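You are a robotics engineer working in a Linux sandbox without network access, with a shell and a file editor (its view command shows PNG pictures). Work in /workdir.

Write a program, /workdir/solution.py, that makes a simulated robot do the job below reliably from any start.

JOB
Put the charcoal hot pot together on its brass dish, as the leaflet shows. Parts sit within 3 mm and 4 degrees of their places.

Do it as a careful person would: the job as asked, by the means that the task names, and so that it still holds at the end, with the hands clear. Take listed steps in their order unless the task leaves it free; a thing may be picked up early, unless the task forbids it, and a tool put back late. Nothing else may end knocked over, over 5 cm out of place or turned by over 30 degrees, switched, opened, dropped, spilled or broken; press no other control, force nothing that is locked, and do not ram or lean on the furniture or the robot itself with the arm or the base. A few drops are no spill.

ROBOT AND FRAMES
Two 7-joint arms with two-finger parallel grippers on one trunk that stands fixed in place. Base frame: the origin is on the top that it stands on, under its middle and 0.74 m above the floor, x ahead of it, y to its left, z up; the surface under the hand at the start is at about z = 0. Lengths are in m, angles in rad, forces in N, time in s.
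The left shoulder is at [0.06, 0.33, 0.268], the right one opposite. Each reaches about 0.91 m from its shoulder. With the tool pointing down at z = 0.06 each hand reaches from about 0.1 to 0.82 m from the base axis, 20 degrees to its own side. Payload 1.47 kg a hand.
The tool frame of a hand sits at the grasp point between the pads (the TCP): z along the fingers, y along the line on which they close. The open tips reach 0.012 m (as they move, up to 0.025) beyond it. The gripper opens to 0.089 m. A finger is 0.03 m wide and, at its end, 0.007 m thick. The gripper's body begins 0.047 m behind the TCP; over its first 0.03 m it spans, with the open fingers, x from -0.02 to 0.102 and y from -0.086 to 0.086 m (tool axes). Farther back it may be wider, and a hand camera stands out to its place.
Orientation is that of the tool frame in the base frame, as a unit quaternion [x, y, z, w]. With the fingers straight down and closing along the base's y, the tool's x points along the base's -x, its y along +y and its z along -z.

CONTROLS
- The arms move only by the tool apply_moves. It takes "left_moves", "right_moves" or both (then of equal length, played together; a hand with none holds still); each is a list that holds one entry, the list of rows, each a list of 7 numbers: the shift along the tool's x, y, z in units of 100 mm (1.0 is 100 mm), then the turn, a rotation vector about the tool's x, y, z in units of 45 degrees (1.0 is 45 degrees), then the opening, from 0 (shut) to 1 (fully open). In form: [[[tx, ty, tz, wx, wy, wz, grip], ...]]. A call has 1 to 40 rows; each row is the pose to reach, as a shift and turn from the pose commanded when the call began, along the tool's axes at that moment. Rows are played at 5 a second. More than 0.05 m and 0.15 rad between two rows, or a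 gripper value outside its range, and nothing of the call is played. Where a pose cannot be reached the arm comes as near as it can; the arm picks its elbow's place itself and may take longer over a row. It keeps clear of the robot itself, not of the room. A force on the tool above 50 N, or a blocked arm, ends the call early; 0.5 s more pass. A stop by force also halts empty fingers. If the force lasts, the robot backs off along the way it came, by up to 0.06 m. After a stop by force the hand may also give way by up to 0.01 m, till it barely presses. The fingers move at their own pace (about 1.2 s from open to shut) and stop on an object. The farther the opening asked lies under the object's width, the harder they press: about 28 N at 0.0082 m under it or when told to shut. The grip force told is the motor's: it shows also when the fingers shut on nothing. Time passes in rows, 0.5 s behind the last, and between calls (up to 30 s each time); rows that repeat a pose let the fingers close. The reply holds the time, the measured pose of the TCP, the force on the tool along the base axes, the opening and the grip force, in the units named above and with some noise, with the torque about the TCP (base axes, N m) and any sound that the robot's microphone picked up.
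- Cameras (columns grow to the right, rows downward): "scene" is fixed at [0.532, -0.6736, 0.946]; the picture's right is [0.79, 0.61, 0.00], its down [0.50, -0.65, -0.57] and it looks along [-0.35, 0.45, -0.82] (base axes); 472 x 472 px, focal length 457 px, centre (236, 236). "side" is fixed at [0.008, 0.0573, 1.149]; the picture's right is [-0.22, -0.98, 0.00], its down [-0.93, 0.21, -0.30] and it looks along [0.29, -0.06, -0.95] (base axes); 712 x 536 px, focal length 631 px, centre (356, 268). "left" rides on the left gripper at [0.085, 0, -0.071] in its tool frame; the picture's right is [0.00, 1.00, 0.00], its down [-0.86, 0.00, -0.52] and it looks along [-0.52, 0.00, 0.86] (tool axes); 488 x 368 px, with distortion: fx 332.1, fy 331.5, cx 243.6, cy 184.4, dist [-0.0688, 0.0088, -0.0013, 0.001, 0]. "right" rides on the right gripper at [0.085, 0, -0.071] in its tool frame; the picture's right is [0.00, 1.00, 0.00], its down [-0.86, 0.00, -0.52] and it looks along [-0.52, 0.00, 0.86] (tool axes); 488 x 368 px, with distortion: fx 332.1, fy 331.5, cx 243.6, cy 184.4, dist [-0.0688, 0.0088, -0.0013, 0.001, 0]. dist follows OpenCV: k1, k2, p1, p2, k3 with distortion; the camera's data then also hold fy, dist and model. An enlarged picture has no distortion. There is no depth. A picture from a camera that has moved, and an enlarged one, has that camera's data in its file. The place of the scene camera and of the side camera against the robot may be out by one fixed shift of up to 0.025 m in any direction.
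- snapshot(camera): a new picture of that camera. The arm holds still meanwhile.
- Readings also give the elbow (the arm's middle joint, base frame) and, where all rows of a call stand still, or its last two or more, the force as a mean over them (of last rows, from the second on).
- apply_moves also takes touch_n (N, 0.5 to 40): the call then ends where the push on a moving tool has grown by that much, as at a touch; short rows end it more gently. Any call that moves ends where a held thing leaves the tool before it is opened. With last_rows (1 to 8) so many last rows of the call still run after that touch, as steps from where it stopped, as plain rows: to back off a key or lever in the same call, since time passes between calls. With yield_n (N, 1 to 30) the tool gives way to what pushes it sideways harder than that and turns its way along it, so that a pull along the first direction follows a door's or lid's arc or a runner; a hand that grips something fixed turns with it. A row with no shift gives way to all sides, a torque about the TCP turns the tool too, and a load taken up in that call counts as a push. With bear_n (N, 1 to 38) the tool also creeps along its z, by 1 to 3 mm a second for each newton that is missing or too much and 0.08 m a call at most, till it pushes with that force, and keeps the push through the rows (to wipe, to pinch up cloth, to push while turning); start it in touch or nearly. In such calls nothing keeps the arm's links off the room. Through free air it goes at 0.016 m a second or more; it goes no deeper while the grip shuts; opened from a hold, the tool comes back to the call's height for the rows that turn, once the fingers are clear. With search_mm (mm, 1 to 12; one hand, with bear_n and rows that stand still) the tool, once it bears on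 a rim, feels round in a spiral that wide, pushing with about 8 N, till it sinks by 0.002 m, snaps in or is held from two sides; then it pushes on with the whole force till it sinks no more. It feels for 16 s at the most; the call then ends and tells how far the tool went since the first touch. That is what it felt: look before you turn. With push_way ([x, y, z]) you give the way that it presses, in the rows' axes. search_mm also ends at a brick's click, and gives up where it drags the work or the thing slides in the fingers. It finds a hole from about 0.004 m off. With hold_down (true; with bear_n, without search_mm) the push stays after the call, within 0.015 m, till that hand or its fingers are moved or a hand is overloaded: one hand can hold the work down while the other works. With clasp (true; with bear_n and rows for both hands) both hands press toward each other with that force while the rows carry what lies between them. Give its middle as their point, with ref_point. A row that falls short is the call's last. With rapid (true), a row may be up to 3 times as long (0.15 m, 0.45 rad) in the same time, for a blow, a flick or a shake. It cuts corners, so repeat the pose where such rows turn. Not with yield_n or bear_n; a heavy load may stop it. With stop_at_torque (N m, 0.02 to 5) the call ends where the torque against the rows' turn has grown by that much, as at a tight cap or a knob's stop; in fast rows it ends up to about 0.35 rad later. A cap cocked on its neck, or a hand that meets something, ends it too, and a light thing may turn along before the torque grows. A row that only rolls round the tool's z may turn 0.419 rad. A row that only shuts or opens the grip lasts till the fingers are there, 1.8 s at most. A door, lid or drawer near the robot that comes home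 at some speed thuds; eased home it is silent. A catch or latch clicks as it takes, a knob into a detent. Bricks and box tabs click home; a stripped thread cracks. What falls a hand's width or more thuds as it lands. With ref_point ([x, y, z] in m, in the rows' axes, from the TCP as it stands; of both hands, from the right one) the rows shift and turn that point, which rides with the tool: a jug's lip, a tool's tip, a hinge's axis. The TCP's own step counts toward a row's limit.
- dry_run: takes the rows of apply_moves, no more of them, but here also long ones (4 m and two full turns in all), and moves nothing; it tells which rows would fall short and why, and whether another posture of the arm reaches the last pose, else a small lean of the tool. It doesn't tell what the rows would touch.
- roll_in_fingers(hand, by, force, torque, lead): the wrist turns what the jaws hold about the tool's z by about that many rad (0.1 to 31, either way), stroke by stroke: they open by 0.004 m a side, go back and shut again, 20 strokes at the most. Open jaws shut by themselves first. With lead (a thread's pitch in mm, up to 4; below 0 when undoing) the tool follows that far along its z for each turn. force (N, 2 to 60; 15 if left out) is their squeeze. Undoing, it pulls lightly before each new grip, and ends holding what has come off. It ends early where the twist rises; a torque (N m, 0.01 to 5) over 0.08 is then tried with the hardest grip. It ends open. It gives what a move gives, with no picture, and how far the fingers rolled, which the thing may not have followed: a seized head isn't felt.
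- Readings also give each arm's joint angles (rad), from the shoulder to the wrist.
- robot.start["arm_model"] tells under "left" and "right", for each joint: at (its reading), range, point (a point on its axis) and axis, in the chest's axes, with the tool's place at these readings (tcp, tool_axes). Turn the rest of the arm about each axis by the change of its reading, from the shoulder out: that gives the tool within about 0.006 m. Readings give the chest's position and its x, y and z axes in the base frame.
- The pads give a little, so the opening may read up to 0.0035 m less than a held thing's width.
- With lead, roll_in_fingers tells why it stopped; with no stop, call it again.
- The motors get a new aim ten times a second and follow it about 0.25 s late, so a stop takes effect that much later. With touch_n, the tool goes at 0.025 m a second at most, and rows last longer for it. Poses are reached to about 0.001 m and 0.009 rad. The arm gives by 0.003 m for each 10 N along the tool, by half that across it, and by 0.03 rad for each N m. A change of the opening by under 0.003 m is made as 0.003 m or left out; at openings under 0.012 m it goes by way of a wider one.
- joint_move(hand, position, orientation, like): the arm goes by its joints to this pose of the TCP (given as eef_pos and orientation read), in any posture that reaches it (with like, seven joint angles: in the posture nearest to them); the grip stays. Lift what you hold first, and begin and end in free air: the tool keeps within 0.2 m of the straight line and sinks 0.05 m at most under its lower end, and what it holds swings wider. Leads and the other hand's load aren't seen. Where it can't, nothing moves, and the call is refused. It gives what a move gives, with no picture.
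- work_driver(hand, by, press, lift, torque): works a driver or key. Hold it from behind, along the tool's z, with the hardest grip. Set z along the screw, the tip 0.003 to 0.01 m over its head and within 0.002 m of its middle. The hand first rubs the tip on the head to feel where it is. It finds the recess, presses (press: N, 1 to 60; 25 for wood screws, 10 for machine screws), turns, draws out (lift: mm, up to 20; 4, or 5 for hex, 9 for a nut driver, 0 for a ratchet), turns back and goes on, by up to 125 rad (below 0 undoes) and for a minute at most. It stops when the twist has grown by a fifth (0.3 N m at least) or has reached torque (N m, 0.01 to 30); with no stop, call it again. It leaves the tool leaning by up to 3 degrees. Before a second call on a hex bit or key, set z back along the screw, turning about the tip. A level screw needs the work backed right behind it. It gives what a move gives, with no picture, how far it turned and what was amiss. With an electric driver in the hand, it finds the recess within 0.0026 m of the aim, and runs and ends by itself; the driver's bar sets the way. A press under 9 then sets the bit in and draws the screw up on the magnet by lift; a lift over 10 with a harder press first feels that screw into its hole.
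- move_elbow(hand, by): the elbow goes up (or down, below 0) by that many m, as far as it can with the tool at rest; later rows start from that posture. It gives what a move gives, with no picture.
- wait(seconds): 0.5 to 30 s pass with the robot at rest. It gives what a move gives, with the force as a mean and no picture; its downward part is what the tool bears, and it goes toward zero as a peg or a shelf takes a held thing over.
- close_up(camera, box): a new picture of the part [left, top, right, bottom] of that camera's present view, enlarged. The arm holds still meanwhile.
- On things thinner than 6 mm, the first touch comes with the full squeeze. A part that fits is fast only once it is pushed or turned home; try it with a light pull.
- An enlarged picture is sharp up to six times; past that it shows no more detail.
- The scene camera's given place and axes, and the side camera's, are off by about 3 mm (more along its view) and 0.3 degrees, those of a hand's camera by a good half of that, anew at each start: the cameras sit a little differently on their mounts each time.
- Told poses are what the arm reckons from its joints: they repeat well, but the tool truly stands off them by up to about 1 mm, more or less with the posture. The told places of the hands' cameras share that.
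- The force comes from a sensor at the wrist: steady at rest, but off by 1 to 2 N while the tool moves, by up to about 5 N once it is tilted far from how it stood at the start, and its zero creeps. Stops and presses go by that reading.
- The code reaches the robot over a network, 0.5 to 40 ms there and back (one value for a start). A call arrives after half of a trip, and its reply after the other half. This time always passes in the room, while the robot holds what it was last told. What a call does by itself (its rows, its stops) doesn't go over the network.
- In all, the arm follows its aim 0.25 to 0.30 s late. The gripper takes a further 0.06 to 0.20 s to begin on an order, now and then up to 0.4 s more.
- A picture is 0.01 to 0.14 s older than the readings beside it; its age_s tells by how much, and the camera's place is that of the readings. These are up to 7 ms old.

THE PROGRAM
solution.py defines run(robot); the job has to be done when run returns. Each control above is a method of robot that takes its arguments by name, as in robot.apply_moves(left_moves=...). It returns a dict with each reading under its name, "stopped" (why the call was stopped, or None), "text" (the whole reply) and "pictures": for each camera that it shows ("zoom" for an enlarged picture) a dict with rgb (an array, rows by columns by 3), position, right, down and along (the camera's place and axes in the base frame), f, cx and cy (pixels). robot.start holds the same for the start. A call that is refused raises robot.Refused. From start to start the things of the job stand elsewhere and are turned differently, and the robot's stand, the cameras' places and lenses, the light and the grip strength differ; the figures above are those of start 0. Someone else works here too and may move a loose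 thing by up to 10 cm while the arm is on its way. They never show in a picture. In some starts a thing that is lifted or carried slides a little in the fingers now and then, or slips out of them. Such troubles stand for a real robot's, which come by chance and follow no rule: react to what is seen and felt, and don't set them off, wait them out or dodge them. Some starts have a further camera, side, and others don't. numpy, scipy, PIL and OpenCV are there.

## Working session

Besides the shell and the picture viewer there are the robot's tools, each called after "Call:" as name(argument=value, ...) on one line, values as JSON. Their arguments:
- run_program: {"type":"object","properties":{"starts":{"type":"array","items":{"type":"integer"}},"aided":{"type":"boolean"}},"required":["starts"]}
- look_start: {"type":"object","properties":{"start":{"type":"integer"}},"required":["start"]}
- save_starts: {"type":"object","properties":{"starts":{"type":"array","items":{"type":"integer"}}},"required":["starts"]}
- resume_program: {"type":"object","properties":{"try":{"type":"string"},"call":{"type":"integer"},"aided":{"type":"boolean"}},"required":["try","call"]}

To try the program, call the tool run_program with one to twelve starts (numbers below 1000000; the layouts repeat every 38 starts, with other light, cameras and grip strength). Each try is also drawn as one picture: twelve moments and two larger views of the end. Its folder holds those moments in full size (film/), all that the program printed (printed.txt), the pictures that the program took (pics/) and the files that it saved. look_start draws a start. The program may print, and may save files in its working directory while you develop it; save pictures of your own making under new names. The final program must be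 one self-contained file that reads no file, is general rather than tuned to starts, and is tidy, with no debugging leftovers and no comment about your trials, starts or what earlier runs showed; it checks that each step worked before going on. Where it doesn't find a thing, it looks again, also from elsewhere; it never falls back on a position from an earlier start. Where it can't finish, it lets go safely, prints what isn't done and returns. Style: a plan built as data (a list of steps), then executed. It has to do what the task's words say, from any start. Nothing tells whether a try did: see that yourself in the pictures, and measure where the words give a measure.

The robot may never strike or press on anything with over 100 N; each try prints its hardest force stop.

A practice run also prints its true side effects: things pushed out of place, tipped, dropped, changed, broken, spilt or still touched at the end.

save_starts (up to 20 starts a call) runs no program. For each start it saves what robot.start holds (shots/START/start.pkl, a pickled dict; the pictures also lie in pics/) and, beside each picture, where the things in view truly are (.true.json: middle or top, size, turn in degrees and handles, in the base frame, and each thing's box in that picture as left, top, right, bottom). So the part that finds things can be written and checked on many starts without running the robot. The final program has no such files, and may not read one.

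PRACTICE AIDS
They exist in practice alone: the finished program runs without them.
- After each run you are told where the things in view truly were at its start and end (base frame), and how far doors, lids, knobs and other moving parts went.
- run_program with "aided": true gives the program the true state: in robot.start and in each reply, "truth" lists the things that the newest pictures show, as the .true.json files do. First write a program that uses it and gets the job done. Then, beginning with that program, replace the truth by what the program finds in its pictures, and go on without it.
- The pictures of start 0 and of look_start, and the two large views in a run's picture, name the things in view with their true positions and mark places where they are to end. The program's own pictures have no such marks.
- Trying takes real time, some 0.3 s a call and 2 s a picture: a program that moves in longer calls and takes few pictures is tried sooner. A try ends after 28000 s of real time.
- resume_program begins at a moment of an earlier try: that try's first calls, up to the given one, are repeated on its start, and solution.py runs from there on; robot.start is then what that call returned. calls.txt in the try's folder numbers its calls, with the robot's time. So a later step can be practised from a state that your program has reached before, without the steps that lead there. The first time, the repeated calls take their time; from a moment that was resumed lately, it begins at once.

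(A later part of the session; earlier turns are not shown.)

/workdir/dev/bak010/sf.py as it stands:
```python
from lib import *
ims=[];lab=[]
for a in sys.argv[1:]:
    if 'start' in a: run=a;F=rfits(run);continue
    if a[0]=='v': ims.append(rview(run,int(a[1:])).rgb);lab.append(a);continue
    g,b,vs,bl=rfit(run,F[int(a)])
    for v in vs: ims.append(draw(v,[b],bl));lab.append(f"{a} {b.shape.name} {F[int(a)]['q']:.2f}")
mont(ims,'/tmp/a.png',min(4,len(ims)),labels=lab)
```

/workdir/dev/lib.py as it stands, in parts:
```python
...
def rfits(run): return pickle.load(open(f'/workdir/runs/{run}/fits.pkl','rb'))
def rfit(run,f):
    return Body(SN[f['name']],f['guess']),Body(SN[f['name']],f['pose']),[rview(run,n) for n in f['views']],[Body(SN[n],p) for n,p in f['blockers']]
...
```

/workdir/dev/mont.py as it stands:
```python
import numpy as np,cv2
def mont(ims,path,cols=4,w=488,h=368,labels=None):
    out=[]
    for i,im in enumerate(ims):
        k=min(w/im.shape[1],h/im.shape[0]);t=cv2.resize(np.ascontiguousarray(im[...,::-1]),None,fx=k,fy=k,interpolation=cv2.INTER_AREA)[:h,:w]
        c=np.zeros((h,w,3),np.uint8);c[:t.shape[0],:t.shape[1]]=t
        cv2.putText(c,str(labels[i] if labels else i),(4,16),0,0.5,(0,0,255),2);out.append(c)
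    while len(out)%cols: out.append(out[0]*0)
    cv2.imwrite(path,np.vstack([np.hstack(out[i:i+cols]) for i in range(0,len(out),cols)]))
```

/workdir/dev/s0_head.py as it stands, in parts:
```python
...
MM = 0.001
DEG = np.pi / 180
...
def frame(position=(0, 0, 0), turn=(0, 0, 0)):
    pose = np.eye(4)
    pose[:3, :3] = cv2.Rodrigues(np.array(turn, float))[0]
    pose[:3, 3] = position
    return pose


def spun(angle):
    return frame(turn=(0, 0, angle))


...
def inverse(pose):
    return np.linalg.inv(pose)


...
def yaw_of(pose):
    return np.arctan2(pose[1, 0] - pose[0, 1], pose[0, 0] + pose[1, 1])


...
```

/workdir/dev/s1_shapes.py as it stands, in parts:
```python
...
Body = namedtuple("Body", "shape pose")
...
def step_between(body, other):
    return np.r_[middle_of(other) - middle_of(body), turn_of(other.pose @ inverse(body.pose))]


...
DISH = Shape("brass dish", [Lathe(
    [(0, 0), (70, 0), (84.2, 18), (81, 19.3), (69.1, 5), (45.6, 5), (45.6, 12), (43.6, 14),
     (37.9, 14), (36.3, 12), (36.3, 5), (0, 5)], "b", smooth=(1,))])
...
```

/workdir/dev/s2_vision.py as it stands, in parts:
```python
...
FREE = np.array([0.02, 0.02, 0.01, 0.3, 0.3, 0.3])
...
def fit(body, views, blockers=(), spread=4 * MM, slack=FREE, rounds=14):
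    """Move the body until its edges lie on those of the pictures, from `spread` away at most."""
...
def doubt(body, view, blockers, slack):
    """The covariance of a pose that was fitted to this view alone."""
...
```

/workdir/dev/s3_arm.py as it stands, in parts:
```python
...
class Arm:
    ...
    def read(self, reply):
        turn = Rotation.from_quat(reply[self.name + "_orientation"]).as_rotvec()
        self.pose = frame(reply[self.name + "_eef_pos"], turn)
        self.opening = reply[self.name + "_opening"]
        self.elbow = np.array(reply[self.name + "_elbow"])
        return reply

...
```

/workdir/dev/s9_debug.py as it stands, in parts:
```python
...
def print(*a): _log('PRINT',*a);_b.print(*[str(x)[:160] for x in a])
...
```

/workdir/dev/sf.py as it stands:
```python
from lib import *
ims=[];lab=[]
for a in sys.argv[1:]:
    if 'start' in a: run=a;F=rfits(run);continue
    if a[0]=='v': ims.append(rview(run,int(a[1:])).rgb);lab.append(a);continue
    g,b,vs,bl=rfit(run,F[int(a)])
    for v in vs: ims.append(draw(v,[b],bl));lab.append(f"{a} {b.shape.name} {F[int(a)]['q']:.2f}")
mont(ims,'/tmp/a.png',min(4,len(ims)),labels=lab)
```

Call:
run_program(starts=[2,3,6,13,7,18], aided=true)

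```text
start 2: the program ran to its end; ended at 1735 s after 891 calls; force stops 0; side effects: none; picture: runs/015_start2/film.png
truly, at the start (base frame, m): brass dish middle [0.278, -0.162, 0.01], turned 5.0 degrees; ash pan middle [0.173, 0.042, 0.018], turned -136.0 degrees; brass fire stand middle [0.183, 0.203, 0.038], turned -68.0 degrees; iron grate middle [0.234, -0.387, 0.025], turned -14.0 degrees; charcoal briquette middle [0.333, 0.034, 0.03], turned 61.0 degrees; copper hot pot middle [0.5, 0.232, 0.07], turned 176.0 degrees; broth divider middle [0.183, -0.551, 0.026], turned 55.0 degrees; copper ring lid middle [0.527, -0.585, 0.031], turned 172.0 degrees; chimney pipe middle [0.481, -0.017, 0.036], turned 10.0 degrees; damper cap middle [0.34, -0.384, 0.027], turned -12.0 degrees; white board middle [0.363, 0.14, 0.005], turned -90.0 degrees; hot pot leaflet middle [0.638, -0.17, 0.133], turned -90.0 degrees; cream board middle [0.36, -0.524, 0.005], turned -89.0 degrees
truly, at the end (base frame, m): brass dish middle [0.278, -0.162, 0.01], turned 5.0 degrees; ash pan middle [0.277, -0.162, 0.018], turned -136.0 degrees; brass fire stand middle [0.277, -0.162, 0.036], turned -129.0 degrees; iron grate middle [0.276, -0.162, 0.06], turned 25.0 degrees; charcoal briquette middle [0.275, -0.162, 0.071], turned -5.0 degrees; copper hot pot middle [0.278, -0.161, 0.117], turned -126.0 degrees; broth divider middle [0.293, -0.17, 0.094], turned -123.0 degrees; copper ring lid middle [0.191, 0.08, 0.03], turned 29.0 degrees; chimney pipe middle [0.3, 0.23, 0.036], turned -115.0 degrees; damper cap middle [0.356, 0.023, 0.027], turned 103.0 degrees; white board middle [0.363, 0.14, 0.005], turned -90.0 degrees; hot pot leaflet middle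 [0.638, -0.17, 0.133], turned -90.0 degrees
fit the damper cap: the damper cap is nowhere to be seen
fit the damper cap: the broth divider has moved
fit the damper cap: the broth divider has moved
fit the damper cap: the broth divider has moved
fit the damper cap: the broth divider has moved
fit the damper cap: the broth divider has moved
fit the damper cap: the broth divider has moved
fit the damper cap: the broth divider has moved
Not done: fit the damper cap
robot 1735s real 1523s cpu 316s pics 282

start 3: the program ran to its end; ended at 757 s after 393 calls; force stops 0; side effects: none; picture: runs/015_start3/film.png
truly, at the start (base frame, m): brass dish middle [0.428, -0.203, 0.01], turned 98.0 degrees; ash pan middle [0.213, 0.086, 0.023], turned -178.0 degrees; brass fire stand middle [0.171, 0.222, 0.037], turned -100.0 degrees; iron grate middle [0.194, -0.36, 0.023], turned 165.0 degrees; charcoal briquette middle [0.336, 0.006, 0.03], turned 88.0 degrees; copper hot pot middle [0.394, 0.238, 0.07], turned 113.0 degrees; broth divider middle [0.171, -0.569, 0.026], turned 115.0 degrees; copper ring lid middle [0.471, -0.542, 0.032], turned -165.0 degrees; chimney pipe middle [0.483, 0.017, 0.036], turned 163.0 degrees; damper cap middle [0.442, -0.348, 0.027], turned 70.0 degrees; white board middle [0.361, 0.156, 0.005], turned -90.0 degrees; hot pot leaflet middle [0.638, -0.196, 0.133], turned -90.0 degrees; cream board middle [0.363, -0.494, 0.005], turned -91.0 degrees
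truly, at the end (base frame, m): brass dish middle [0.428, -0.203, 0.01], turned 98.0 degrees; ash pan middle [0.428, -0.203, 0.018], turned -148.0 degrees; brass fire stand middle [0.428, -0.203, 0.036], turned 170.0 degrees; iron grate middle [0.428, -0.203, 0.06], turned -161.0 degrees; charcoal briquette middle [0.428, -0.203, 0.071], turned 109.0 degrees; copper hot pot middle [0.427, -0.203, 0.117], turned -11.0 degrees; broth divider middle [0.423, -0.22, 0.094], turned 170.0 degrees; copper ring lid middle [0.427, -0.203, 0.141], turned -10.0 degrees; chimney pipe middle [0.427, -0.202, 0.191], turned 152.0 degrees; damper cap middle [0.427, -0.202, 0.227], turned 148.0 degrees; hot pot leaflet middle [0.651, -0.193, 0.133], turned -91.0 degrees; cream board middle [0.363, -0.494, 0.005], turned -91.0 degrees; white board middle [0.361, 0.156, 0.005], turned -90.0 degrees
fit the ash pan: the left hand was stopped in row 20 (left hand): the held thing left the tool; the commanded pose is now the measured one
The hot pot is put together.
robot 757s real 712s cpu 129s pics 137

start 6: the program ran to its end; ended at 836 s after 435 calls; force stops 3, the hardest at 50 N; side effects: hp pipe is still touched; picture: runs/015_start6/film.png
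truly, at the start (base frame, m): brass dish middle [0.403, -0.161, 0.01], turned -88.0 degrees; ash pan middle [0.206, 0.029, 0.023], turned -124.0 degrees; brass fire stand middle [0.187, 0.17, 0.039], turned 24.0 degrees; iron grate middle [0.274, -0.35, 0.025], turned -101.0 degrees; charcoal briquette middle [0.341, 0.039, 0.03], turned -126.0 degrees; copper hot pot middle [0.495, 0.233, 0.07], turned -29.0 degrees; broth divider middle [0.166, -0.586, 0.026], turned 114.0 degrees; copper ring lid middle [0.487, -0.588, 0.03], turned -63.0 degrees; chimney pipe middle [0.435, -0.054, 0.032], turned -5.0 degrees; damper cap middle [0.423, -0.304, 0.023], turned 100.0 degrees; cream board middle [0.356, -0.474, 0.005], turned -92.0 degrees; white board middle [0.363, 0.14, 0.005], turned -90.0 degrees; hot pot leaflet middle [0.647, -0.14, 0.133], turned -92.0 degrees
truly, at the end (base frame, m): brass dish middle [0.403, -0.161, 0.01], turned -88.0 degrees; ash pan middle [0.404, -0.161, 0.018], turned -125.0 degrees; brass fire stand middle [0.402, -0.162, 0.036], turned -37.0 degrees; iron grate middle [0.403, -0.161, 0.06], turned -67.0 degrees; charcoal briquette middle [0.402, -0.162, 0.071], turned -158.0 degrees; copper hot pot middle [0.401, -0.16, 0.117], turned 143.0 degrees; broth divider middle [0.4, -0.178, 0.094], turned 173.0 degrees; copper ring lid middle [0.399, -0.16, 0.15], turned -31.0 degrees; chimney pipe middle [0.4, -0.162, 0.198], turned -10.0 degrees; damper cap middle [0.42, -0.292, 0.018], turned 97.0 degrees; hot pot leaflet middle [0.647, -0.14, 0.133], turned -92.0 degrees; cream board middle [0.356, -0.474, 0.005], turned -92.0 degrees; white board middle [0.363, 0.14, 0.005], turned -90.0 degrees
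fit the damper cap: the right hand was stopped in row 4 (right hand): the held thing left the tool; the commanded pose is now the measured one
fit the damper cap: the right hand was stopped in row 11 (right hand): the force on the tool passed its limit at 50 N (the readings are from after the stop); th
fit the damper cap: the right hand was stopped in row 11 (right hand): the force on the tool passed its limit at 50 N (the readings are from after the stop); th
fit the damper cap: the right hand fell short
fit the damper cap: the right hand fell short
fit the damper cap: the right hand fell short
fit the damper cap: the right hand fell short
fit the damper cap: the right hand was stopped in row 11 (right hand): the force on the tool passed its limit at 50 N (the readings are from after the stop); th
Not done: fit the damper cap
robot 836s real 794s cpu 122s pics 149

start 13: the program ran to its end; ended at 630 s after 334 calls; force stops 0; side effects: none; picture: runs/015_start13/film.png
truly, at the start (base frame, m): brass dish middle [0.4, 0.234, 0.01], turned -1.0 degrees; ash pan middle [0.182, 0.385, 0.019], turned 176.0 degrees; brass fire stand middle [0.272, 0.609, 0.041], turned -176.0 degrees; iron grate middle [0.137, 0.072, 0.015], turned 135.0 degrees; charcoal briquette middle [0.304, 0.391, 0.03], turned -155.0 degrees; copper hot pot middle [0.501, 0.6, 0.07], turned 173.0 degrees; broth divider middle [0.192, -0.14, 0.031], turned -143.0 degrees; copper ring lid middle [0.42, -0.236, 0.032], turned 67.0 degrees; chimney pipe middle [0.485, 0.412, 0.036], turned 147.0 degrees; damper cap middle [0.393, 0.056, 0.027], turned -26.0 degrees; cream board middle [0.347, -0.081, 0.005], turned -89.0 degrees; hot pot leaflet middle [0.638,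 0.23, 0.133], turned -90.0 degrees; white board middle [0.363, 0.54, 0.005], turned -90.0 degrees
truly, at the end (base frame, m): brass dish middle [0.4, 0.234, 0.01], turned -1.0 degrees; ash pan middle [0.4, 0.234, 0.018], turned 84.0 degrees; brass fire stand middle [0.4, 0.234, 0.036], turned 125.0 degrees; iron grate middle [0.4, 0.235, 0.06], turned 125.0 degrees; charcoal briquette middle [0.4, 0.234, 0.071], turned -176.0 degrees; copper hot pot middle [0.401, 0.234, 0.117], turned 126.0 degrees; broth divider middle [0.386, 0.223, 0.094], turned 126.0 degrees; copper ring lid middle [0.401, 0.235, 0.141], turned 126.0 degrees; chimney pipe middle [0.401, 0.235, 0.191], turned 93.0 degrees; damper cap middle [0.401, 0.236, 0.227], turned -20.0 degrees; white board middle [0.363, 0.54, 0.005], turned -90.0 degrees; cream board middle [0.347, -0.081, 0.005], turned -89.0 degrees; hot pot leaflet middle [0.638, 0.23, 0.133], turned -90.0 degrees
The hot pot is put together.
robot 630s real 588s cpu 104s pics 116

start 7: the program ran to its end; ended at 648 s after 337 calls; force stops 0; side effects: none; picture: runs/015_start7/film.png
truly, at the start (base frame, m): brass dish middle [0.4, -0.05, 0.01], turned 74.0 degrees; ash pan middle [0.199, 0.15, 0.022], turned 36.0 degrees; brass fire stand middle [0.222, 0.337, 0.041], turned -130.0 degrees; iron grate middle [0.273, -0.225, 0.025], turned 173.0 degrees; charcoal briquette middle [0.304, 0.108, 0.03], turned 28.0 degrees; copper hot pot middle [0.513, 0.33, 0.07], turned -150.0 degrees; broth divider middle [0.245, -0.43, 0.033], turned -169.0 degrees; copper ring lid middle [0.459, -0.481, 0.031], turned 79.0 degrees; chimney pipe middle [0.46, 0.126, 0.036], turned -176.0 degrees; damper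 cap middle [0.421, -0.271, 0.027], turned -86.0 degrees; hot pot leaflet middle [0.649, -0.115, 0.133], turned -90.0 degrees; white board middle [0.363, 0.24, 0.005], turned -90.0 degrees; cream board middle [0.357, -0.367, 0.005], turned -89.0 degrees
truly, at the end (base frame, m): brass dish middle [0.4, -0.05, 0.01], turned 74.0 degrees; ash pan middle [0.4, -0.05, 0.018], turned 5.0 degrees; brass fire stand middle [0.4, -0.05, 0.036], turned 78.0 degrees; iron grate middle [0.4, -0.051, 0.06], turned -162.0 degrees; charcoal briquette middle [0.401, -0.05, 0.071], turned 18.0 degrees; copper hot pot middle [0.4, -0.052, 0.117], turned -102.0 degrees; broth divider middle [0.412, -0.038, 0.094], turned -42.0 degrees; copper ring lid middle [0.402, -0.05, 0.141], turned 78.0 degrees; chimney pipe middle [0.401, -0.051, 0.191], turned -157.0 degrees; damper cap middle [0.402, -0.05, 0.227], turned -69.0 degrees; hot pot leaflet middle [0.649, -0.115, 0.133], turned -90.0 degrees; white board middle [0.363, 0.24, 0.005], turned -90.0 degrees; cream board middle [0.357, -0.367, 0.005], turned -89.0 degrees; tofu press leaflet middle [0.637, -0.235, 0.843], turned -90.0 degrees
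The hot pot is put together.
robot 648s real 610s cpu 103s pics 116

start 18: the program ran to its end; ended at 807 s after 525 calls; force stops 1, the hardest at 57 N; side effects: none; picture: runs/015_start18/film.png
truly, at the start (base frame, m): brass dish middle [0.416, -0.162, 0.01], turned -97.0 degrees; ash pan middle [0.209, -0.004, 0.023], turned 58.0 degrees; brass fire stand middle [0.187, 0.221, 0.039], turned 60.0 degrees; iron grate middle [0.194, -0.347, 0.025], turned 10.0 degrees; charcoal briquette middle [0.306, -0.015, 0.03], turned 19.0 degrees; copper hot pot middle [0.488, 0.249, 0.07], turned 34.0 degrees; broth divider middle [0.201, -0.563, 0.029], turned -58.0 degrees; copper ring lid middle [0.486, -0.564, 0.029], turned 73.0 degrees; chimney pipe middle [0.438, -0.053, 0.032], turned 111.0 degrees; damper cap middle [0.38, -0.356, 0.027], turned -91.0 degrees; hot pot leaflet middle [0.642, -0.183, 0.133], turned -89.0 degrees; white board middle [0.363, 0.14, 0.005], turned -90.0 degrees; cream board middle [0.348, -0.439, 0.005], turned -90.0 degrees
truly, at the end (base frame, m): brass dish middle [0.416, -0.162, 0.01], turned -97.0 degrees; ash pan middle [0.416, -0.162, 0.018], turned 29.0 degrees; brass fire stand middle [0.416, -0.162, 0.036], turned -60.0 degrees; charcoal briquette middle [0.416, -0.162, 0.071], turned -61.0 degrees; copper hot pot middle [0.416, -0.163, 0.117], turned -61.0 degrees; broth divider middle [0.4, -0.153, 0.094], turned 60.0 degrees; copper ring lid middle [0.415, -0.163, 0.141], turned 120.0 degrees; chimney pipe middle [0.415, -0.163, 0.191], turned 139.0 degrees; damper cap middle [0.415, -0.162, 0.227], turned -62.0 degrees; hot pot leaflet middle [0.642, -0.183, 0.133], turned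 -89.0 degrees; cream board middle [0.348, -0.439, 0.005], turned -90.0 degrees; white board middle [0.363, 0.14, 0.005], turned -90.0 degrees
find the fire stand's window: the right hand was stopped in row 18 (right hand): the force on the tool passed its limit at 57 N (the readings are from after the
fit the damper cap: the damper cap does not sit in its place
fit the damper cap: the copper pot is not over its seat
The hot pot is put together.
robot 807s real 767s cpu 122s pics 134
```

```bash
cd /workdir/runs; for s in 2 6 7; do echo == $s; grep "TRUE" 015_start$s/log.txt | tail -n +6 | head -9| sed 's/dish\[0, 0, 10\]y[-0-9]*t0//; s/t0//g; s/, /,/g' | cut -c1-230; done
```

```text
== 2
 257.0 c129  TRUE  pan[-1,0,18]y-136 stand[-1,0,36]y-129
 286.2 c143  TRUE  pan[-1,0,18]y-136 stand[-1,0,36]y-129
 333.2 c172  TRUE  pan[-1,0,18]y-136 stand[-1,0,36]y-129 grate[0,0,60]y25
 382.8 c201  TRUE  pan[-1,0,18]y-136 stand[-1,0,36]y-129 grate[0,0,60]y25 briquette[-1,-1,71]y-5
 441.4 c235  TRUE  pan[-1,0,18]y-136 stand[-1,0,36]y-129 grate[0,0,60]y25 briquette[-1,-1,71]y-5 pot[-1,0,117]y-124
 514.4 c272  TRUE  pan[-1,0,18]y-136 stand[-1,0,36]y-129 grate[0,0,60]y25 briquette[-1,-1,71]y-5 pot[-1,0,117]y-124 divider[14,-11,94]y-124
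 577.0 c305  TRUE  pan[-1,0,18]y-136 stand[-1,0,36]y-129 grate[0,0,60]y25 briquette[-1,-1,71]y-5 pot[-1,0,117]y-124 divider[14,-11,94]y-124 lid[-1,0,141]y-124
 640.1 c336  TRUE  pan[-1,0,18]y-136 stand[-1,0,36]y-129 grate[0,0,60]y25 briquette[-1,-1,71]y-5 pot[-1,0,117]y-124 divider[14,-11,94]y-124 lid[-1,0,141]y-124 pipe[0,-1,191]y126
1735.3 c891  TRUE  pan[-1,0,18]y-136 stand[-1,0,36]y-129 grate[-2,0,60]y25 briquette[-3,0,71]y-5 pot[0,1,117]y-126 divider[15,-8,94]y-123
== 6
 304.3 c152  TRUE  pan[1,0,18]y-124 stand[0,0,36]y-36
 332.4 c166  TRUE  pan[1,0,18]y-124 stand[0,0,36]y-36
 376.2 c192  TRUE  pan[1,0,18]y-124 stand[0,0,36]y-36 grate[0,0,60]y-66
 423.8 c220  TRUE  pan[1,0,18]y-124 stand[0,0,36]y-36 grate[0,0,60]y-66 briquette[1,-1,71]y-156
 487.5 c254  TRUE  pan[1,0,18]y-124 stand[0,0,36]y-36 grate[0,0,60]y-66 briquette[1,-1,71]y-156 pot[0,0,117]y144
 553.8 c287  TRUE  pan[1,0,18]y-124 stand[0,0,36]y-36 grate[0,0,60]y-66 briquette[1,-1,71]y-156 pot[0,0,117]y144 divider[8,-19,94]y-156
 617.2 c317  TRUE  pan[1,0,18]y-124 stand[0,0,36]y-36 grate[0,0,60]y-66 briquette[1,-1,71]y-156 pot[1,0,117]y143 divider[8,-19,94]y-157 lid[0,-1,141]y-37
 673.8 c348  TRUE  pan[1,0,18]y-124 stand[0,0,36]y-36 grate[0,0,60]y-66 briquette[1,-1,71]y-156 pot[1,-1,117]y143 divider[8,-19,94]y-157 lid[-1,-2,141]y-37 pipe[1,-1,191]y40
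 836.3 c435  TRUE  pan[1,0,18]y-125 stand[-1,-1,36]y-37 grate[0,0,60]y-67 briquette[-1,-1,71]y-158 pot[-2,0,117]y143 divider[-3,-17,94]y173 lid[-4,1,150]y-31t13 pipe[-3,-1,198]y-10t82
== 7
 248.2 c121  TRUE  pan[0,0,18]y5 stand[0,0,36]y78
 277.8 c135  TRUE  pan[0,0,18]y5 stand[0,0,36]y78
 323.2 c161  TRUE  pan[0,0,18]y5 stand[0,0,36]y78 grate[0,-1,60]y-162
 368.1 c187  TRUE  pan[0,0,18]y5 stand[0,0,36]y78 grate[0,-1,60]y-162 briquette[1,0,71]y18
 421.1 c218  TRUE  pan[0,0,18]y5 stand[0,0,36]y78 grate[0,-1,60]y-162 briquette[1,0,71]y18 pot[1,-1,117]y-102
 486.5 c251  TRUE  pan[0,0,18]y5 stand[0,0,36]y78 grate[0,-1,60]y-162 briquette[1,0,71]y18 pot[1,-1,117]y-102 divider[13,12,94]y-42
 546.0 c283  TRUE  pan[0,0,18]y5 stand[0,0,36]y78 grate[0,-1,60]y-162 briquette[1,0,71]y18 pot[1,-1,117]y-102 divider[13,12,94]y-42 lid[1,0,141]y78
 596.6 c309  TRUE  pan[0,0,18]y5 stand[0,0,36]y78 grate[0,-1,60]y-162 briquette[1,0,71]y18 pot[0,-2,117]y-102 divider[12,12,94]y-42 lid[2,0,141]y78 pipe[1,-1,191]y-157
 647.5 c337  TRUE  pan[0,0,18]y5 stand[0,0,36]y78 grate[0,-1,60]y-162 briquette[1,0,71]y18 pot[0,-2,117]y-102 divider[12,12,94]y-42 lid[2,0,141]y78 pipe[1,-1,191]y-157 cap[2,0,227]y-69
```

```bash
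cd /workdir/runs; n=$(grep -n "STEP fit the damper cap" 015_start2/log.txt | head -1 | cut -d: -f1); tail -n +$n 015_start2/log.txt | grep -v "grip \|feel " | grep -v "fit#.*\(pot\|lid\|pipe\|dish\)" | head -48 | cut -c1-150
```

```text
 640.1 c336 STEP fit the damper cap
 657.8 c343    fit#175 damper cap ['r125', 'r126'] q 0.75 (0.75/0.70) n 240 moved [-0.8 -0.5  0.7] [-0.5 -0.4 -0. ] 0.5s
 657.8 c343  located damper cap [ 341.  -384.3    9.5] tilt 0.2 yaw -0.0 [ 341.  -384.4   25.7]
 657.8 c344  grasp right pitch 0 [ 0.29 -0.19  0.05  0.02  0.   -0.  ] [ 0.28  0.66  0.25  0.15 -0.   -0.  ] tilt 0
 661.1 c346    fit#176 damper cap ['r127'] q 0.73 (0.73/0.73) n 118 moved [-0.3 -0.4  0.5] [-0.  0. -0.] 0.1s
 669.0 c351    fit#177 damper cap ['r128'] q 0.72 (0.72/0.81) n 89 moved [ 0.1 -0.7  0.2] [ 0.9 -0.3  0. ] 0.4s
 674.9 c355    fit#178 damper cap ['l129'] q 0.51 (0.51/0.92) n 124 moved [ 1.2 -4.1 -5.9] [ 2.6 -1.9  0. ] 0.4s
 674.9 c355    fit#180 damper cap ['r130'] q 0.58 (0.58/0.82) n 90 moved [-0.2 -0.2 -0.3] [ 0.8 -0.3 -0. ] 0.4s
 674.9 c355   relate damper cap [-5.5  0.2 14.9] tilt 3.5 yaw -178.9
 677.8 c358    fit#182 damper cap ['l131'] q 0.51 (0.51/0.93) n 120 moved [ 0.3 -1.6  0. ] [-1.9  1.4  0. ] 0.5s
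 677.8 c358    fit#184 damper cap ['r132'] q 0.60 (0.60/0.78) n 89 moved [-2.7 -3.4  1.8] [-2.5  1.7  0. ] 0.4s
 677.8 c358   relate damper cap [ 0.2 -0.2 18.2] tilt 2.1 yaw -178.4
 696.4 c367    fit#186 damper cap ['l133'] q 0.61 (0.61/0.87) n 87 moved [-1.  -5.2 -3.3] [-0.4  0.4 -0. ] 0.2s
 696.4 c367    fit#188 damper cap ['r134'] q 0.58 (0.58/0.54) n 110 moved [-3.5 -1.8 -1.8] [ 0.2  0.2 -0. ] 0.3s
 696.4 c367   relate damper cap [ 0.1 -0.  -0.7] tilt 0.2 yaw -178.7
 696.4 c367   relate copper pot [ 2.2 -0.3 -2.5] tilt 0.7 yaw -1.0
 709.6 c372  spot [0.356 0.019 0.   ]
 716.3 c376    fit#193 damper cap ['l137', 'l138'] q 0.30 (0.30/0.85) n 232 moved [-5.3 -7.7 -2.8] [ 2.7 -0.3 -0.1] 0.8s
 722.6 c380   sweep damper cap [(0.19, [226.0, -246.0, 23.0], 7), (0.1, [255.0, -275.0, 25.0], 12), (0.07, [297.0, -275.0, 14.0], 4)]
 722.6 c380   sweep damper cap [(0.26, [226.0, -244.0, 38.0], 88), (0.26, [235.0, -245.0, 48.0], 86), (0.24, [311.0, -229.0, 35.0], 77)]
 741.0 c387    fit#194 damper cap ['r141', 'r142'] q 0.04 (0.04/0.35) n 71 moved [-1.6  5.3  0.9] [ 0.6 -0.8  4.5] 1.5s
 741.0 c387    fit#195 damper cap ['r141', 'r142'] q 0.04 (0.04/0.37) n 89 moved [0.3 5.7 3.3] [-1.   0.3  3.3] 0.7s
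 754.4 c391    SHORT [[0.2137, -0.2425, 0.379, 1.18, 0.403, 0.536, 1.267, -0.855, 1.618, 1.791]]
 758.3 c394   sweep damper cap [(0.3, [273.0, -178.0, 265.0], 4), (0.25, [292.0, -158.0, 245.0], 8), (0.24, [246.0, -215.0, 159.0], 3)]
 758.3 c394   sweep damper cap [(0.33, [363.0, -110.0, 71.0], 119), (0.32, [374.0, -179.0, 83.0], 96), (0.31, [373.0, -139.0, 67.0], 117)]
 777.8 c401    fit#196 damper cap ['r145', 'r146'] q 0.12 (0.12/0.38) n 239 moved [ 6.6 -0.4  1. ] [-3.4 -1.6  0.2] 0.4s
 783.1 c405    fit#197 damper cap ['r147', 'r148'] q 0.27 (0.27/0.75) n 241 moved [-9.5 -3.3 -9.3] [-5.8  4.  -0.5] 0.7s
 799.9 c412    fit#198 damper cap ['l149', 'l150'] q 0.12 (0.22/0.15) n 171 moved [-4.3 -1.2  2.3] [4.1 2.3 8.6] 0.8s
 799.9 c412    fit#199 damper cap ['l149', 'l150'] q 0.04 (0.15/0.02) n 213 moved [-1.7 -6.4  0.9] [-1.3  2.8  5.8] 0.8s
 799.9 c412    fit#200 damper cap ['l149', 'l150'] q 0.14 (0.22/0.18) n 204 moved [-4.7  2.1  0.1] [ 1.7 -2.7  0.2] 0.7s
 799.9 c412    fit#201 damper cap ['l149', 'l150'] q 0.09 (0.19/0.12) n 245 moved [-1.   3.5 -3.3] [ 2.7 -6.   7.9] 0.6s
 830.0 c427   sweep damper cap [(0.3, [568.0, -321.0, 24.0], 3), (0.21, [568.0, -338.0, 21.0], 13)]
 830.0 c427   sweep damper cap [(0.3, [579.0, -215.0, 36.0], 66), (0.29, [566.0, -325.0, 32.0], 54), (0.28, [562.0, -217.0, 37.0], 75)]
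 846.3 c433    fit#202 damper cap ['r157', 'r158'] q 0.15 (0.22/0.21) n 239 moved [-0.7  0.5 -8.8] [ 1.3 -6.3  0.2] 0.4s
 846.3 c433    fit#203 damper cap ['r157', 'r158'] q 0.15 (0.20/0.25) n 237 moved [ 1.5 -0.6 -1.6] [ 2.4  6.5 -1.5] 0.4s
 846.3 c433    fit#204 damper cap ['r157', 'r158'] q 0.18 (0.20/0.31) n 254 moved [ 4.3 -0.5 -5.7] [-2.2 10.3  1.1] 0.5s
 846.3 c433    fit#205 damper cap ['r157', 'r158'] q 0.26 (0.26/0.39) n 354 moved [-5.3  0.4  0.2] [ 2.   6.  -0.4] 0.5s
 852.8 c437    fit#206 damper cap ['r159', 'r160'] q 0.22 (0.33/0.20) n 279 moved [-2.3 -4.8 -4. ] [-0.2  7.5  6.3] 0.5s
 852.8 c437    fit#207 damper cap ['r159', 'r160'] q 0.20 (0.23/0.30) n 348 moved [-3.4 -1.9  4. ] [-0.3 -3.2  0.2] 0.6s
 852.8 c437    fit#208 damper cap ['r159', 'r160'] q 0.14 (0.25/0.16) n 369 moved [-0.3 -1.5 -1.4] [-2.7  7.   4. ] 0.6s
 852.8 c437    fit#209 damper cap ['r159', 'r160'] q 0.21 (0.27/0.24) n 280 moved [ 0.3 -0.5 -0.9] [ 1.3  6.6 -3.3] 0.7s
 882.8 c452   sweep damper cap [(0.32, [193.0, 465.0, 34.0], 6), (0.29, [421.0, -227.0, 268.0], 10), (0.26, [426.0, -99.0, 269.0], 11)]
 882.8 c452   sweep damper cap [(0.3, [37.0, 26.0, 45.0], 86), (0.29, [377.0, -169.0, 31.0], 100), (0.27, [232.0, 450.0, 47.0], 155)]
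 910.0 c459    fit#210 damper cap ['l167', 'l168'] q 0.07 (0.10/0.21) n 237 moved [-0.8  7.8  0.2] [-7.8 -6.4 -0.7] 0.7s
 926.0 c467    fit#211 damper cap ['r169', 'r170'] q 0.08 (0.12/0.21) n 222 moved [-5.2  1.2  5.7] [ 1.6  7.6 -0.1] 0.5s
 926.0 c467    fit#212 damper cap ['r169', 'r170'] q 0.08 (0.12/0.21) n 374 moved [-6.6  1.4 -2.7] [2.8 0.6 0.1] 0.5s
 942.2 c474    fit#213 damper cap ['l171', 'l172'] q 0.04 (0.10/0.09) n 253 moved [ 0.5 -0.3 -3.9] [ 9.5  8.3 -1.6] 0.6s
 942.2 c474 PRINT fit the damper cap: the damper cap is nowhere to be seen
```

```bash
cd /workdir/runs; grep -h " calib " 015_start*/log.txt 010_start2/log.txt | cut -c1-150; grep "fit#1\(74\|79\|8[0-9]\|9[0-3]\) " 015_start2/log.txt | cut -c14-130; cd ../dev; python sf.py 015_start2 186 187 189 190 191 192 193
```

```text
  96.6 c44  calib [array([-1.58, -0.63, -1.74]), array([ 1.78,  2.78, -2.35])] [400.3 234.   -0. ] tilt 0.0 yaw 0.0
 101.6 c45  calib [array([-1.15, -1.2 , -1.26]), array([-1.35, -1.71, -3.74])] [ 415.8 -161.9   -0. ] tilt 0.0 yaw 0.0
  87.1 c41  calib [array([ 1.88, -2.23, -2.26]), array([1.98, 0.61, 2.41])] [ 278.  -161.4    0. ] tilt 0.0 yaw 0.0
  96.3 c44  calib [array([ 0.06,  0.43, -2.4 ]), array([-0.3 ,  1.43, -1.6 ])] [ 427.3 -202.3   -0. ] tilt 0.0 yaw 0.0
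  98.1 c44  calib [array([-1.38,  0.8 , -0.54]), array([ 0.25,  1.8 , -0.05])] [ 403.5 -160.9   -0. ] tilt 0.0 yaw 0.0
  96.7 c42  calib [array([ 0.72, -0.45, -4.24]), array([ 0.57,  1.75, -1.76])] [400.6 -49.7  -0. ] tilt 0.0 yaw 0.0
  94.1 c43  calib [array([-1.11,  0.59,  0.22]), array([1.64, 1.04, 2.21])] [ 278.2 -161.     0. ] tilt 0.0 yaw 0.0
  fit#174 ring lid ['l124'] q 0.58 (0.58/0.91) n 320 moved [-0.9 -0.2 -0.5] [ 0.  -0.  -0.3] 0.4s
  fit#179 ring lid ['l129'] q 0.60 (0.60/0.89) n 320 moved [ 0.4 -0.3 -0.5] [ 0.  -0.   0.1] 0.4s
  fit#180 damper cap ['r130'] q 0.58 (0.58/0.82) n 90 moved [-0.2 -0.2 -0.3] [ 0.8 -0.3 -0. ] 0.4s
  fit#181 ring lid ['r130'] q 0.61 (0.61/0.78) n 241 moved [-3.  -3.7  0. ] [ 0.   0.  -0.2] 0.5s
  fit#182 damper cap ['l131'] q 0.51 (0.51/0.93) n 120 moved [ 0.3 -1.6  0. ] [-1.9  1.4  0. ] 0.5s
  fit#183 ring lid ['l131'] q 0.59 (0.59/0.89) n 320 moved [-0.1 -0.2 -0.6] [ 0.  -0.  -0.1] 0.3s
  fit#184 damper cap ['r132'] q 0.60 (0.60/0.78) n 89 moved [-2.7 -3.4  1.8] [-2.5  1.7  0. ] 0.4s
  fit#185 ring lid ['r132'] q 0.59 (0.59/0.79) n 215 moved [-3.4 -3.3 -0. ] [ 0.   0.  -0.4] 0.4s
  fit#186 damper cap ['l133'] q 0.61 (0.61/0.87) n 87 moved [-1.  -5.2 -3.3] [-0.4  0.4 -0. ] 0.2s
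  fit#187 ring lid ['l133'] q 0.58 (0.58/0.88) n 320 moved [ 0.   0.1 -0.5] [ 0. -0. -0.] 0.4s
  fit#188 damper cap ['r134'] q 0.58 (0.58/0.54) n 110 moved [-3.5 -1.8 -1.8] [ 0.2  0.2 -0. ] 0.3s
  fit#189 ring lid ['r134'] q 0.58 (0.58/0.69) n 337 moved [-3.  -3.5 -0.5] [-0.  -0.  -0.4] 0.4s
  fit#190 copper pot ['l133'] q 0.50 (0.50/0.94) n 152 moved [-0.5 -1.8 -2.5] [ 0.6  0.4 -1. ] 0.8s
  fit#191 brass dish ['l133'] q 0.74 (0.74/0.94) n 188 moved [ 0.6  0.3 -0.2] [-0.  0. -0.] 0.3s
  fit#192 copper pot ['r134'] q 0.40 (0.40/0.82) n 256 moved [-2.5 -4.5 -1.1] [ 0.4 -0.1 -1.7] 0.9s
  fit#193 damper cap ['l137', 'l138'] q 0.30 (0.30/0.85) n 232 moved [-5.3 -7.7 -2.8] [ 2.7 -0.3 -0.1] 0.8s
```

View /tmp/a.png

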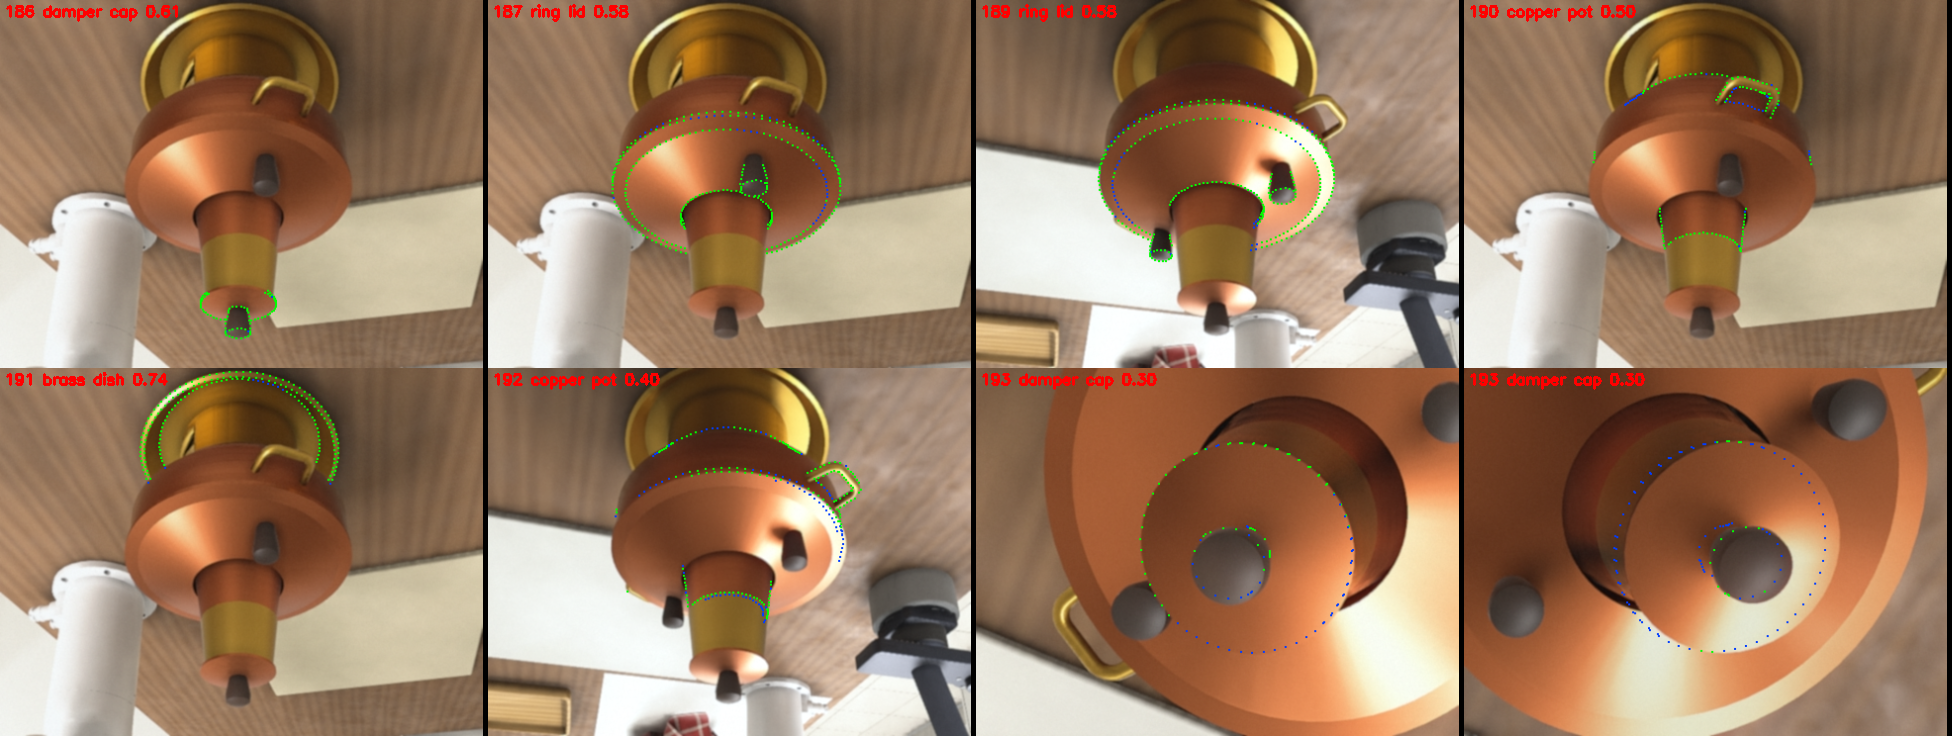

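```bash
cd /workdir/dev; cat > x4.py <<'EOF'
from lib import *
import re
np.set_printoptions(suppress=True,linewidth=200)
TRUE={2:(.278,-.162),3:(.428,-.203),6:(.403,-.161),13:(.4,.234),7:(.4,-.05),18:(.416,-.162)}
OUT={}
for s,xy in TRUE.items():
    run=f'015_start{s}';L=open(f'/workdir/runs/{run}/log.txt').read()
    who={int(n):w for w,n in re.findall(r"'([lr])(\d+)'",L)}
    F=rfits(run);mount={};M=[];seen=set()
    for f in F:
        if f['name']!='brass dish' or len(f['views'])!=1 or f['q']<.55 or f['views'][0] in seen: continue
        n=f['views'][0];seen.add(n);g,b,(v,),bl=rfit(run,f);w=who[n]
        mount.setdefault(w,inverse(v.tool)@v.camera)
        b=fit(b,[v],bl,MM,FREE,10);C=doubt(b,v,bl,FREE)
        raw=v.tool@mount[w];b=Body(DISH,raw@inverse(v.camera)@b.pose)
        M.append((w,n,raw,b,C))
    OUT[s]=(xy,[(w,n,raw,b.pose,C) for w,n,raw,b,C in M])
pickle.dump(OUT,open('/tmp/cal.pkl','wb'))
xy,M=OUT[2];D=Body(DISH,frame((*xy,0)))
for w,n,raw,p,C in sorted(M,key=lambda m:m[0]):
    st=step_between(D,Body(DISH,p@spun(-yaw_of(p))))
    if n<70: print(w,n,(raw[:3,3]-D.pose[:3,3]).round(2),'cam err',(st[:3]@raw[:3,:3]*1000).round(1),'tilt',(st[3:5]/DEG).round(2),'sd',(np.sqrt(np.diag(raw[:3,:3].T@C[:3,:3]@raw[:3,:3]))*1000).round(1))
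EOF
python x4.py
```

```text
l 9 [-0.17 -0.01  0.26] cam err [ 1.4 -1.2 -0.4] tilt [0.03 0.33] sd [0.2 0.2 0.9]
l 10 [-0.16 -0.02  0.26] cam err [ 1.6 -0.8 -0.7] tilt [0.02 0.34] sd [0.2 0.2 0.9]
l 11 [-0.17 -0.02  0.26] cam err [ 1.6 -0.9 -0.7] tilt [0.03 0.31] sd [0.2 0.2 0.9]
l 23 [0.09 0.33 0.23] cam err [ 0.5 -0.6 -0.5] tilt [ 0.15 -0.07] sd [0.2 0.3 1.5]
l 29 [ 0.04 -0.08  0.13] cam err [ 1.2  0.5 -0. ] tilt [-0.29  0.01] sd [0.2 0.2 0.3]
l 31 [ 0.03 -0.08  0.13] cam err [1.5 0.5 0.1] tilt [-0.38 -0.03] sd [0.2 0.2 0.3]
l 32 [0.09 0.33 0.23] cam err [ 0.4 -0.7 -0.3] tilt [ 0.21 -0.12] sd [0.2 0.2 1.3]
l 34 [0.09 0.33 0.23] cam err [ 0.4 -0.8 -0.3] tilt [ 0.21 -0.12] sd [0.2 0.2 1.3]
l 40 [ 0.   -0.11  0.16] cam err [1.5 0.2 0. ] tilt [-0.53  0.01] sd [0.2 0.2 0.5]
l 42 [-0.   -0.11  0.16] cam err [ 1.3 -0.1  0.1] tilt [-0.23  0.06] sd [0.2 0.2 0.5]
l 44 [-0.   -0.11  0.14] cam err [ 1.3 -0.1  0.2] tilt [-0.47 -0.04] sd [0.2 0.3 0.4]
l 45 [0.09 0.33 0.24] cam err [ 0.6 -0.7 -0.3] tilt [ 0.15 -0.02] sd [0.2 0.3 1. ]
l 52 [0.09 0.33 0.27] cam err [ 0.6 -0.6 -0.3] tilt [ 0.17 -0.03] sd [0.2 0.3 1. ]
l 57 [0.09 0.33 0.27] cam err [ 0.6 -0.6 -0.2] tilt [ 0.16 -0.02] sd [0.2 0.3 1. ]
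l 59 [0.09 0.33 0.27] cam err [ 0.6 -0.6 -0.3] tilt [ 0.15 -0.02] sd [0.2 0.3 1. ]
l 61 [0.09 0.33 0.27] cam err [ 0.6 -0.6 -0.3] tilt [ 0.14 -0.01] sd [0.2 0.3 1. ]
l 63 [0.09 0.33 0.27] cam err [ 0.6 -0.6 -0.3] tilt [ 0.17 -0.01] sd [0.2 0.3 1. ]
l 69 [ 0.   -0.08  0.2 ] cam err [ 1.8  0.1 -0. ] tilt [-0.66  0.19] sd [0.2 0.3 0.4]
r 12 [0.   0.07 0.29] cam err [-1.9 -1.1 -2.9] tilt [0.45 0.12] sd [0.2 0.3 0.7]
r 13 [0.11 0.11 0.26] cam err [-2.5 -0.6 -2.8] tilt [ 0.34 -0.11] sd [0.2 0.2 0.9]
r 14 [ 0.05 -0.16  0.26] cam err [-2.2 -0.6 -1.7] tilt [-0.15 -0.15] sd [0.2 0.2 0.9]
r 28 [ 0.09 -0.33  0.23] cam err [-2.8 -1.6 -1.5] tilt [-0.14 -0.12] sd [0.2 0.3 1.3]
r 30 [ 0.09 -0.33  0.23] cam err [-2.8 -1.7 -1.6] tilt [-0.15 -0.09] sd [0.2 0.3 1.2]
r 33 [ 0.09 -0.33  0.23] cam err [-2.7 -1.7 -1.6] tilt [-0.32 -0.14] sd [0.2 0.3 1.3]
r 39 [ 0.09 -0.33  0.23] cam err [-2.7 -1.6 -1.7] tilt [-0.2  -0.07] sd [0.2 0.3 1.2]
r 41 [ 0.09 -0.33  0.23] cam err [-2.7 -1.6 -1.6] tilt [-0.19 -0.04] sd [0.2 0.3 1.2]
r 43 [ 0.09 -0.33  0.23] cam err [-2.7 -1.6 -1.6] tilt [-0.17 -0.07] sd [0.2 0.3 1.2]
r 46 [ 0.09 -0.33  0.23] cam err [-2.7 -1.7 -1.7] tilt [-0.25 -0.08] sd [0.2 0.3 1. ]
r 58 [0.1  0.05 0.16] cam err [-2.1 -0.8 -2.6] tilt [ 0.15 -0.33] sd [0.2 0.3 0.3]
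r 60 [0.1  0.05 0.16] cam err [-2.  -1.  -2.4] tilt [ 0.19 -0.4 ] sd [0.2 0.3 0.3]
r 62 [ 0.09 -0.32  0.27] cam err [-2.8 -1.5 -1.9] tilt [-0.19 -0.1 ] sd [0.2 0.3 1.1]
r 68 [ 0.09 -0.32  0.27] cam err [-2.9 -1.6 -1.9] tilt [-0.2  -0.08] sd [0.2 0.3 1.1]
```

```bash
cd /workdir/runs; for s in 2 3 6 13 7 18; do echo == $s $(grep -c SHORT 015_start$s/log.txt); grep "SHORT\|STOP\|STEP" 015_start$s/log.txt | grep -B1 "SHORT\|STOP" | grep -v "^--" | head -9 | cut -c1-150; done
```

```text
== 2 7
  44.4 c22 STEP calibrate the hand cameras
  61.3 c28    SHORT [[0.2075, -0.1662, 0.2039, 0.841, 0.187, 0.541, 1.925, -0.307, 1.056, -1.489]]
  62.5 c30    SHORT [[0.2075, -0.1661, 0.204, 0.841, 0.185, 0.541, 1.925, -0.307, 1.056, -1.489]]
  63.7 c32    SHORT [[0.2075, -0.1662, 0.2039, 0.841, 0.187, 0.541, 1.923, -0.309, 1.058, -1.48]]
  71.3 c34    SHORT [[0.277, -0.1746, 0.2109, 2.107, -1.735, -0.867, 2.611, -1.011, 1.955, 0.11]]
 640.1 c336 STEP fit the damper cap
 754.4 c391    SHORT [[0.2137, -0.2425, 0.379, 1.18, 0.403, 0.536, 1.267, -0.855, 1.618, 1.791]]
 995.7 c497    SHORT [[0.2111, -0.2488, 0.3792, -0.778, -0.744, 1.806, 1.272, 0.087, 1.393, 1.29]]
1173.4 c610    SHORT [[0.2088, -0.2534, 0.3615, -0.841, -0.646, 2.011, 1.299, -0.093, 1.365, 1.393]]
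== 3 1
 152.7 c67 STEP fit the ash pan
 181.2 c83    STOP stopped in row 20 (left hand): the held thing left the tool; the commanded pose is now the measured one None
 234.4 c112    SHORT [[0.3691, -0.3007, 0.2751, 1.306, 1.089, -0.258, 0.314, -0.195, 1.67, 1.309]]
== 6 0
 673.8 c348 STEP fit the damper cap
 704.6 c363    STOP stopped in row 4 (right hand): the held thing left the tool; the commanded pose is now the measured one None
 732.0 c379    STOP stopped in row 11 (right hand): the force on the tool passed its limit at 50 N (the readings are from after the stop); the command
 751.6 c391    STOP stopped in row 11 (right hand): the force on the tool passed its limit at 50 N (the readings are from after the stop); the command
 833.5 c435    STOP stopped in row 11 (right hand): the force on the tool passed its limit at 50 N (the readings are from after the stop); the command
== 13 0
== 7 0
== 18 37
 198.4 c90 STEP fit the ash pan
 198.4 c91    SHORT [[0.4142, 0.0904, 0.1728, -1.705, -1.122, 1.473, 2.15, -1.607, -1.651, 3.065]]
 214.2 c124    SHORT [[0.3921, 0.0428, 0.2085, -1.663, -1.007, 1.525, 1.892, -1.803, -1.653, 3.065]]
 251.9 c142    SHORT [[0.3926, 0.0433, 0.2083, -1.667, -1.005, 1.527, 1.892, -1.805, -1.651, 3.061]]
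 259.4 c146 STEP fit the fire stand
 259.4 c147    SHORT [[0.3923, 0.0447, 0.2075, -1.67, -1.004, 1.531, 1.901, -1.801, -1.651, 3.061]]
 315.1 c184    SHORT [[0.4468, 0.0066, 0.1959, -1.841, -1.1, 1.621, 1.581, -1.7, -1.655, 3.067]]
 318.1 c186 STEP find the fire stand's window
 318.1 c187    SHORT [[0.4468, 0.0085, 0.196, -1.84, -1.094, 1.623, 1.602, -1.695, -1.651, 3.056]]
```

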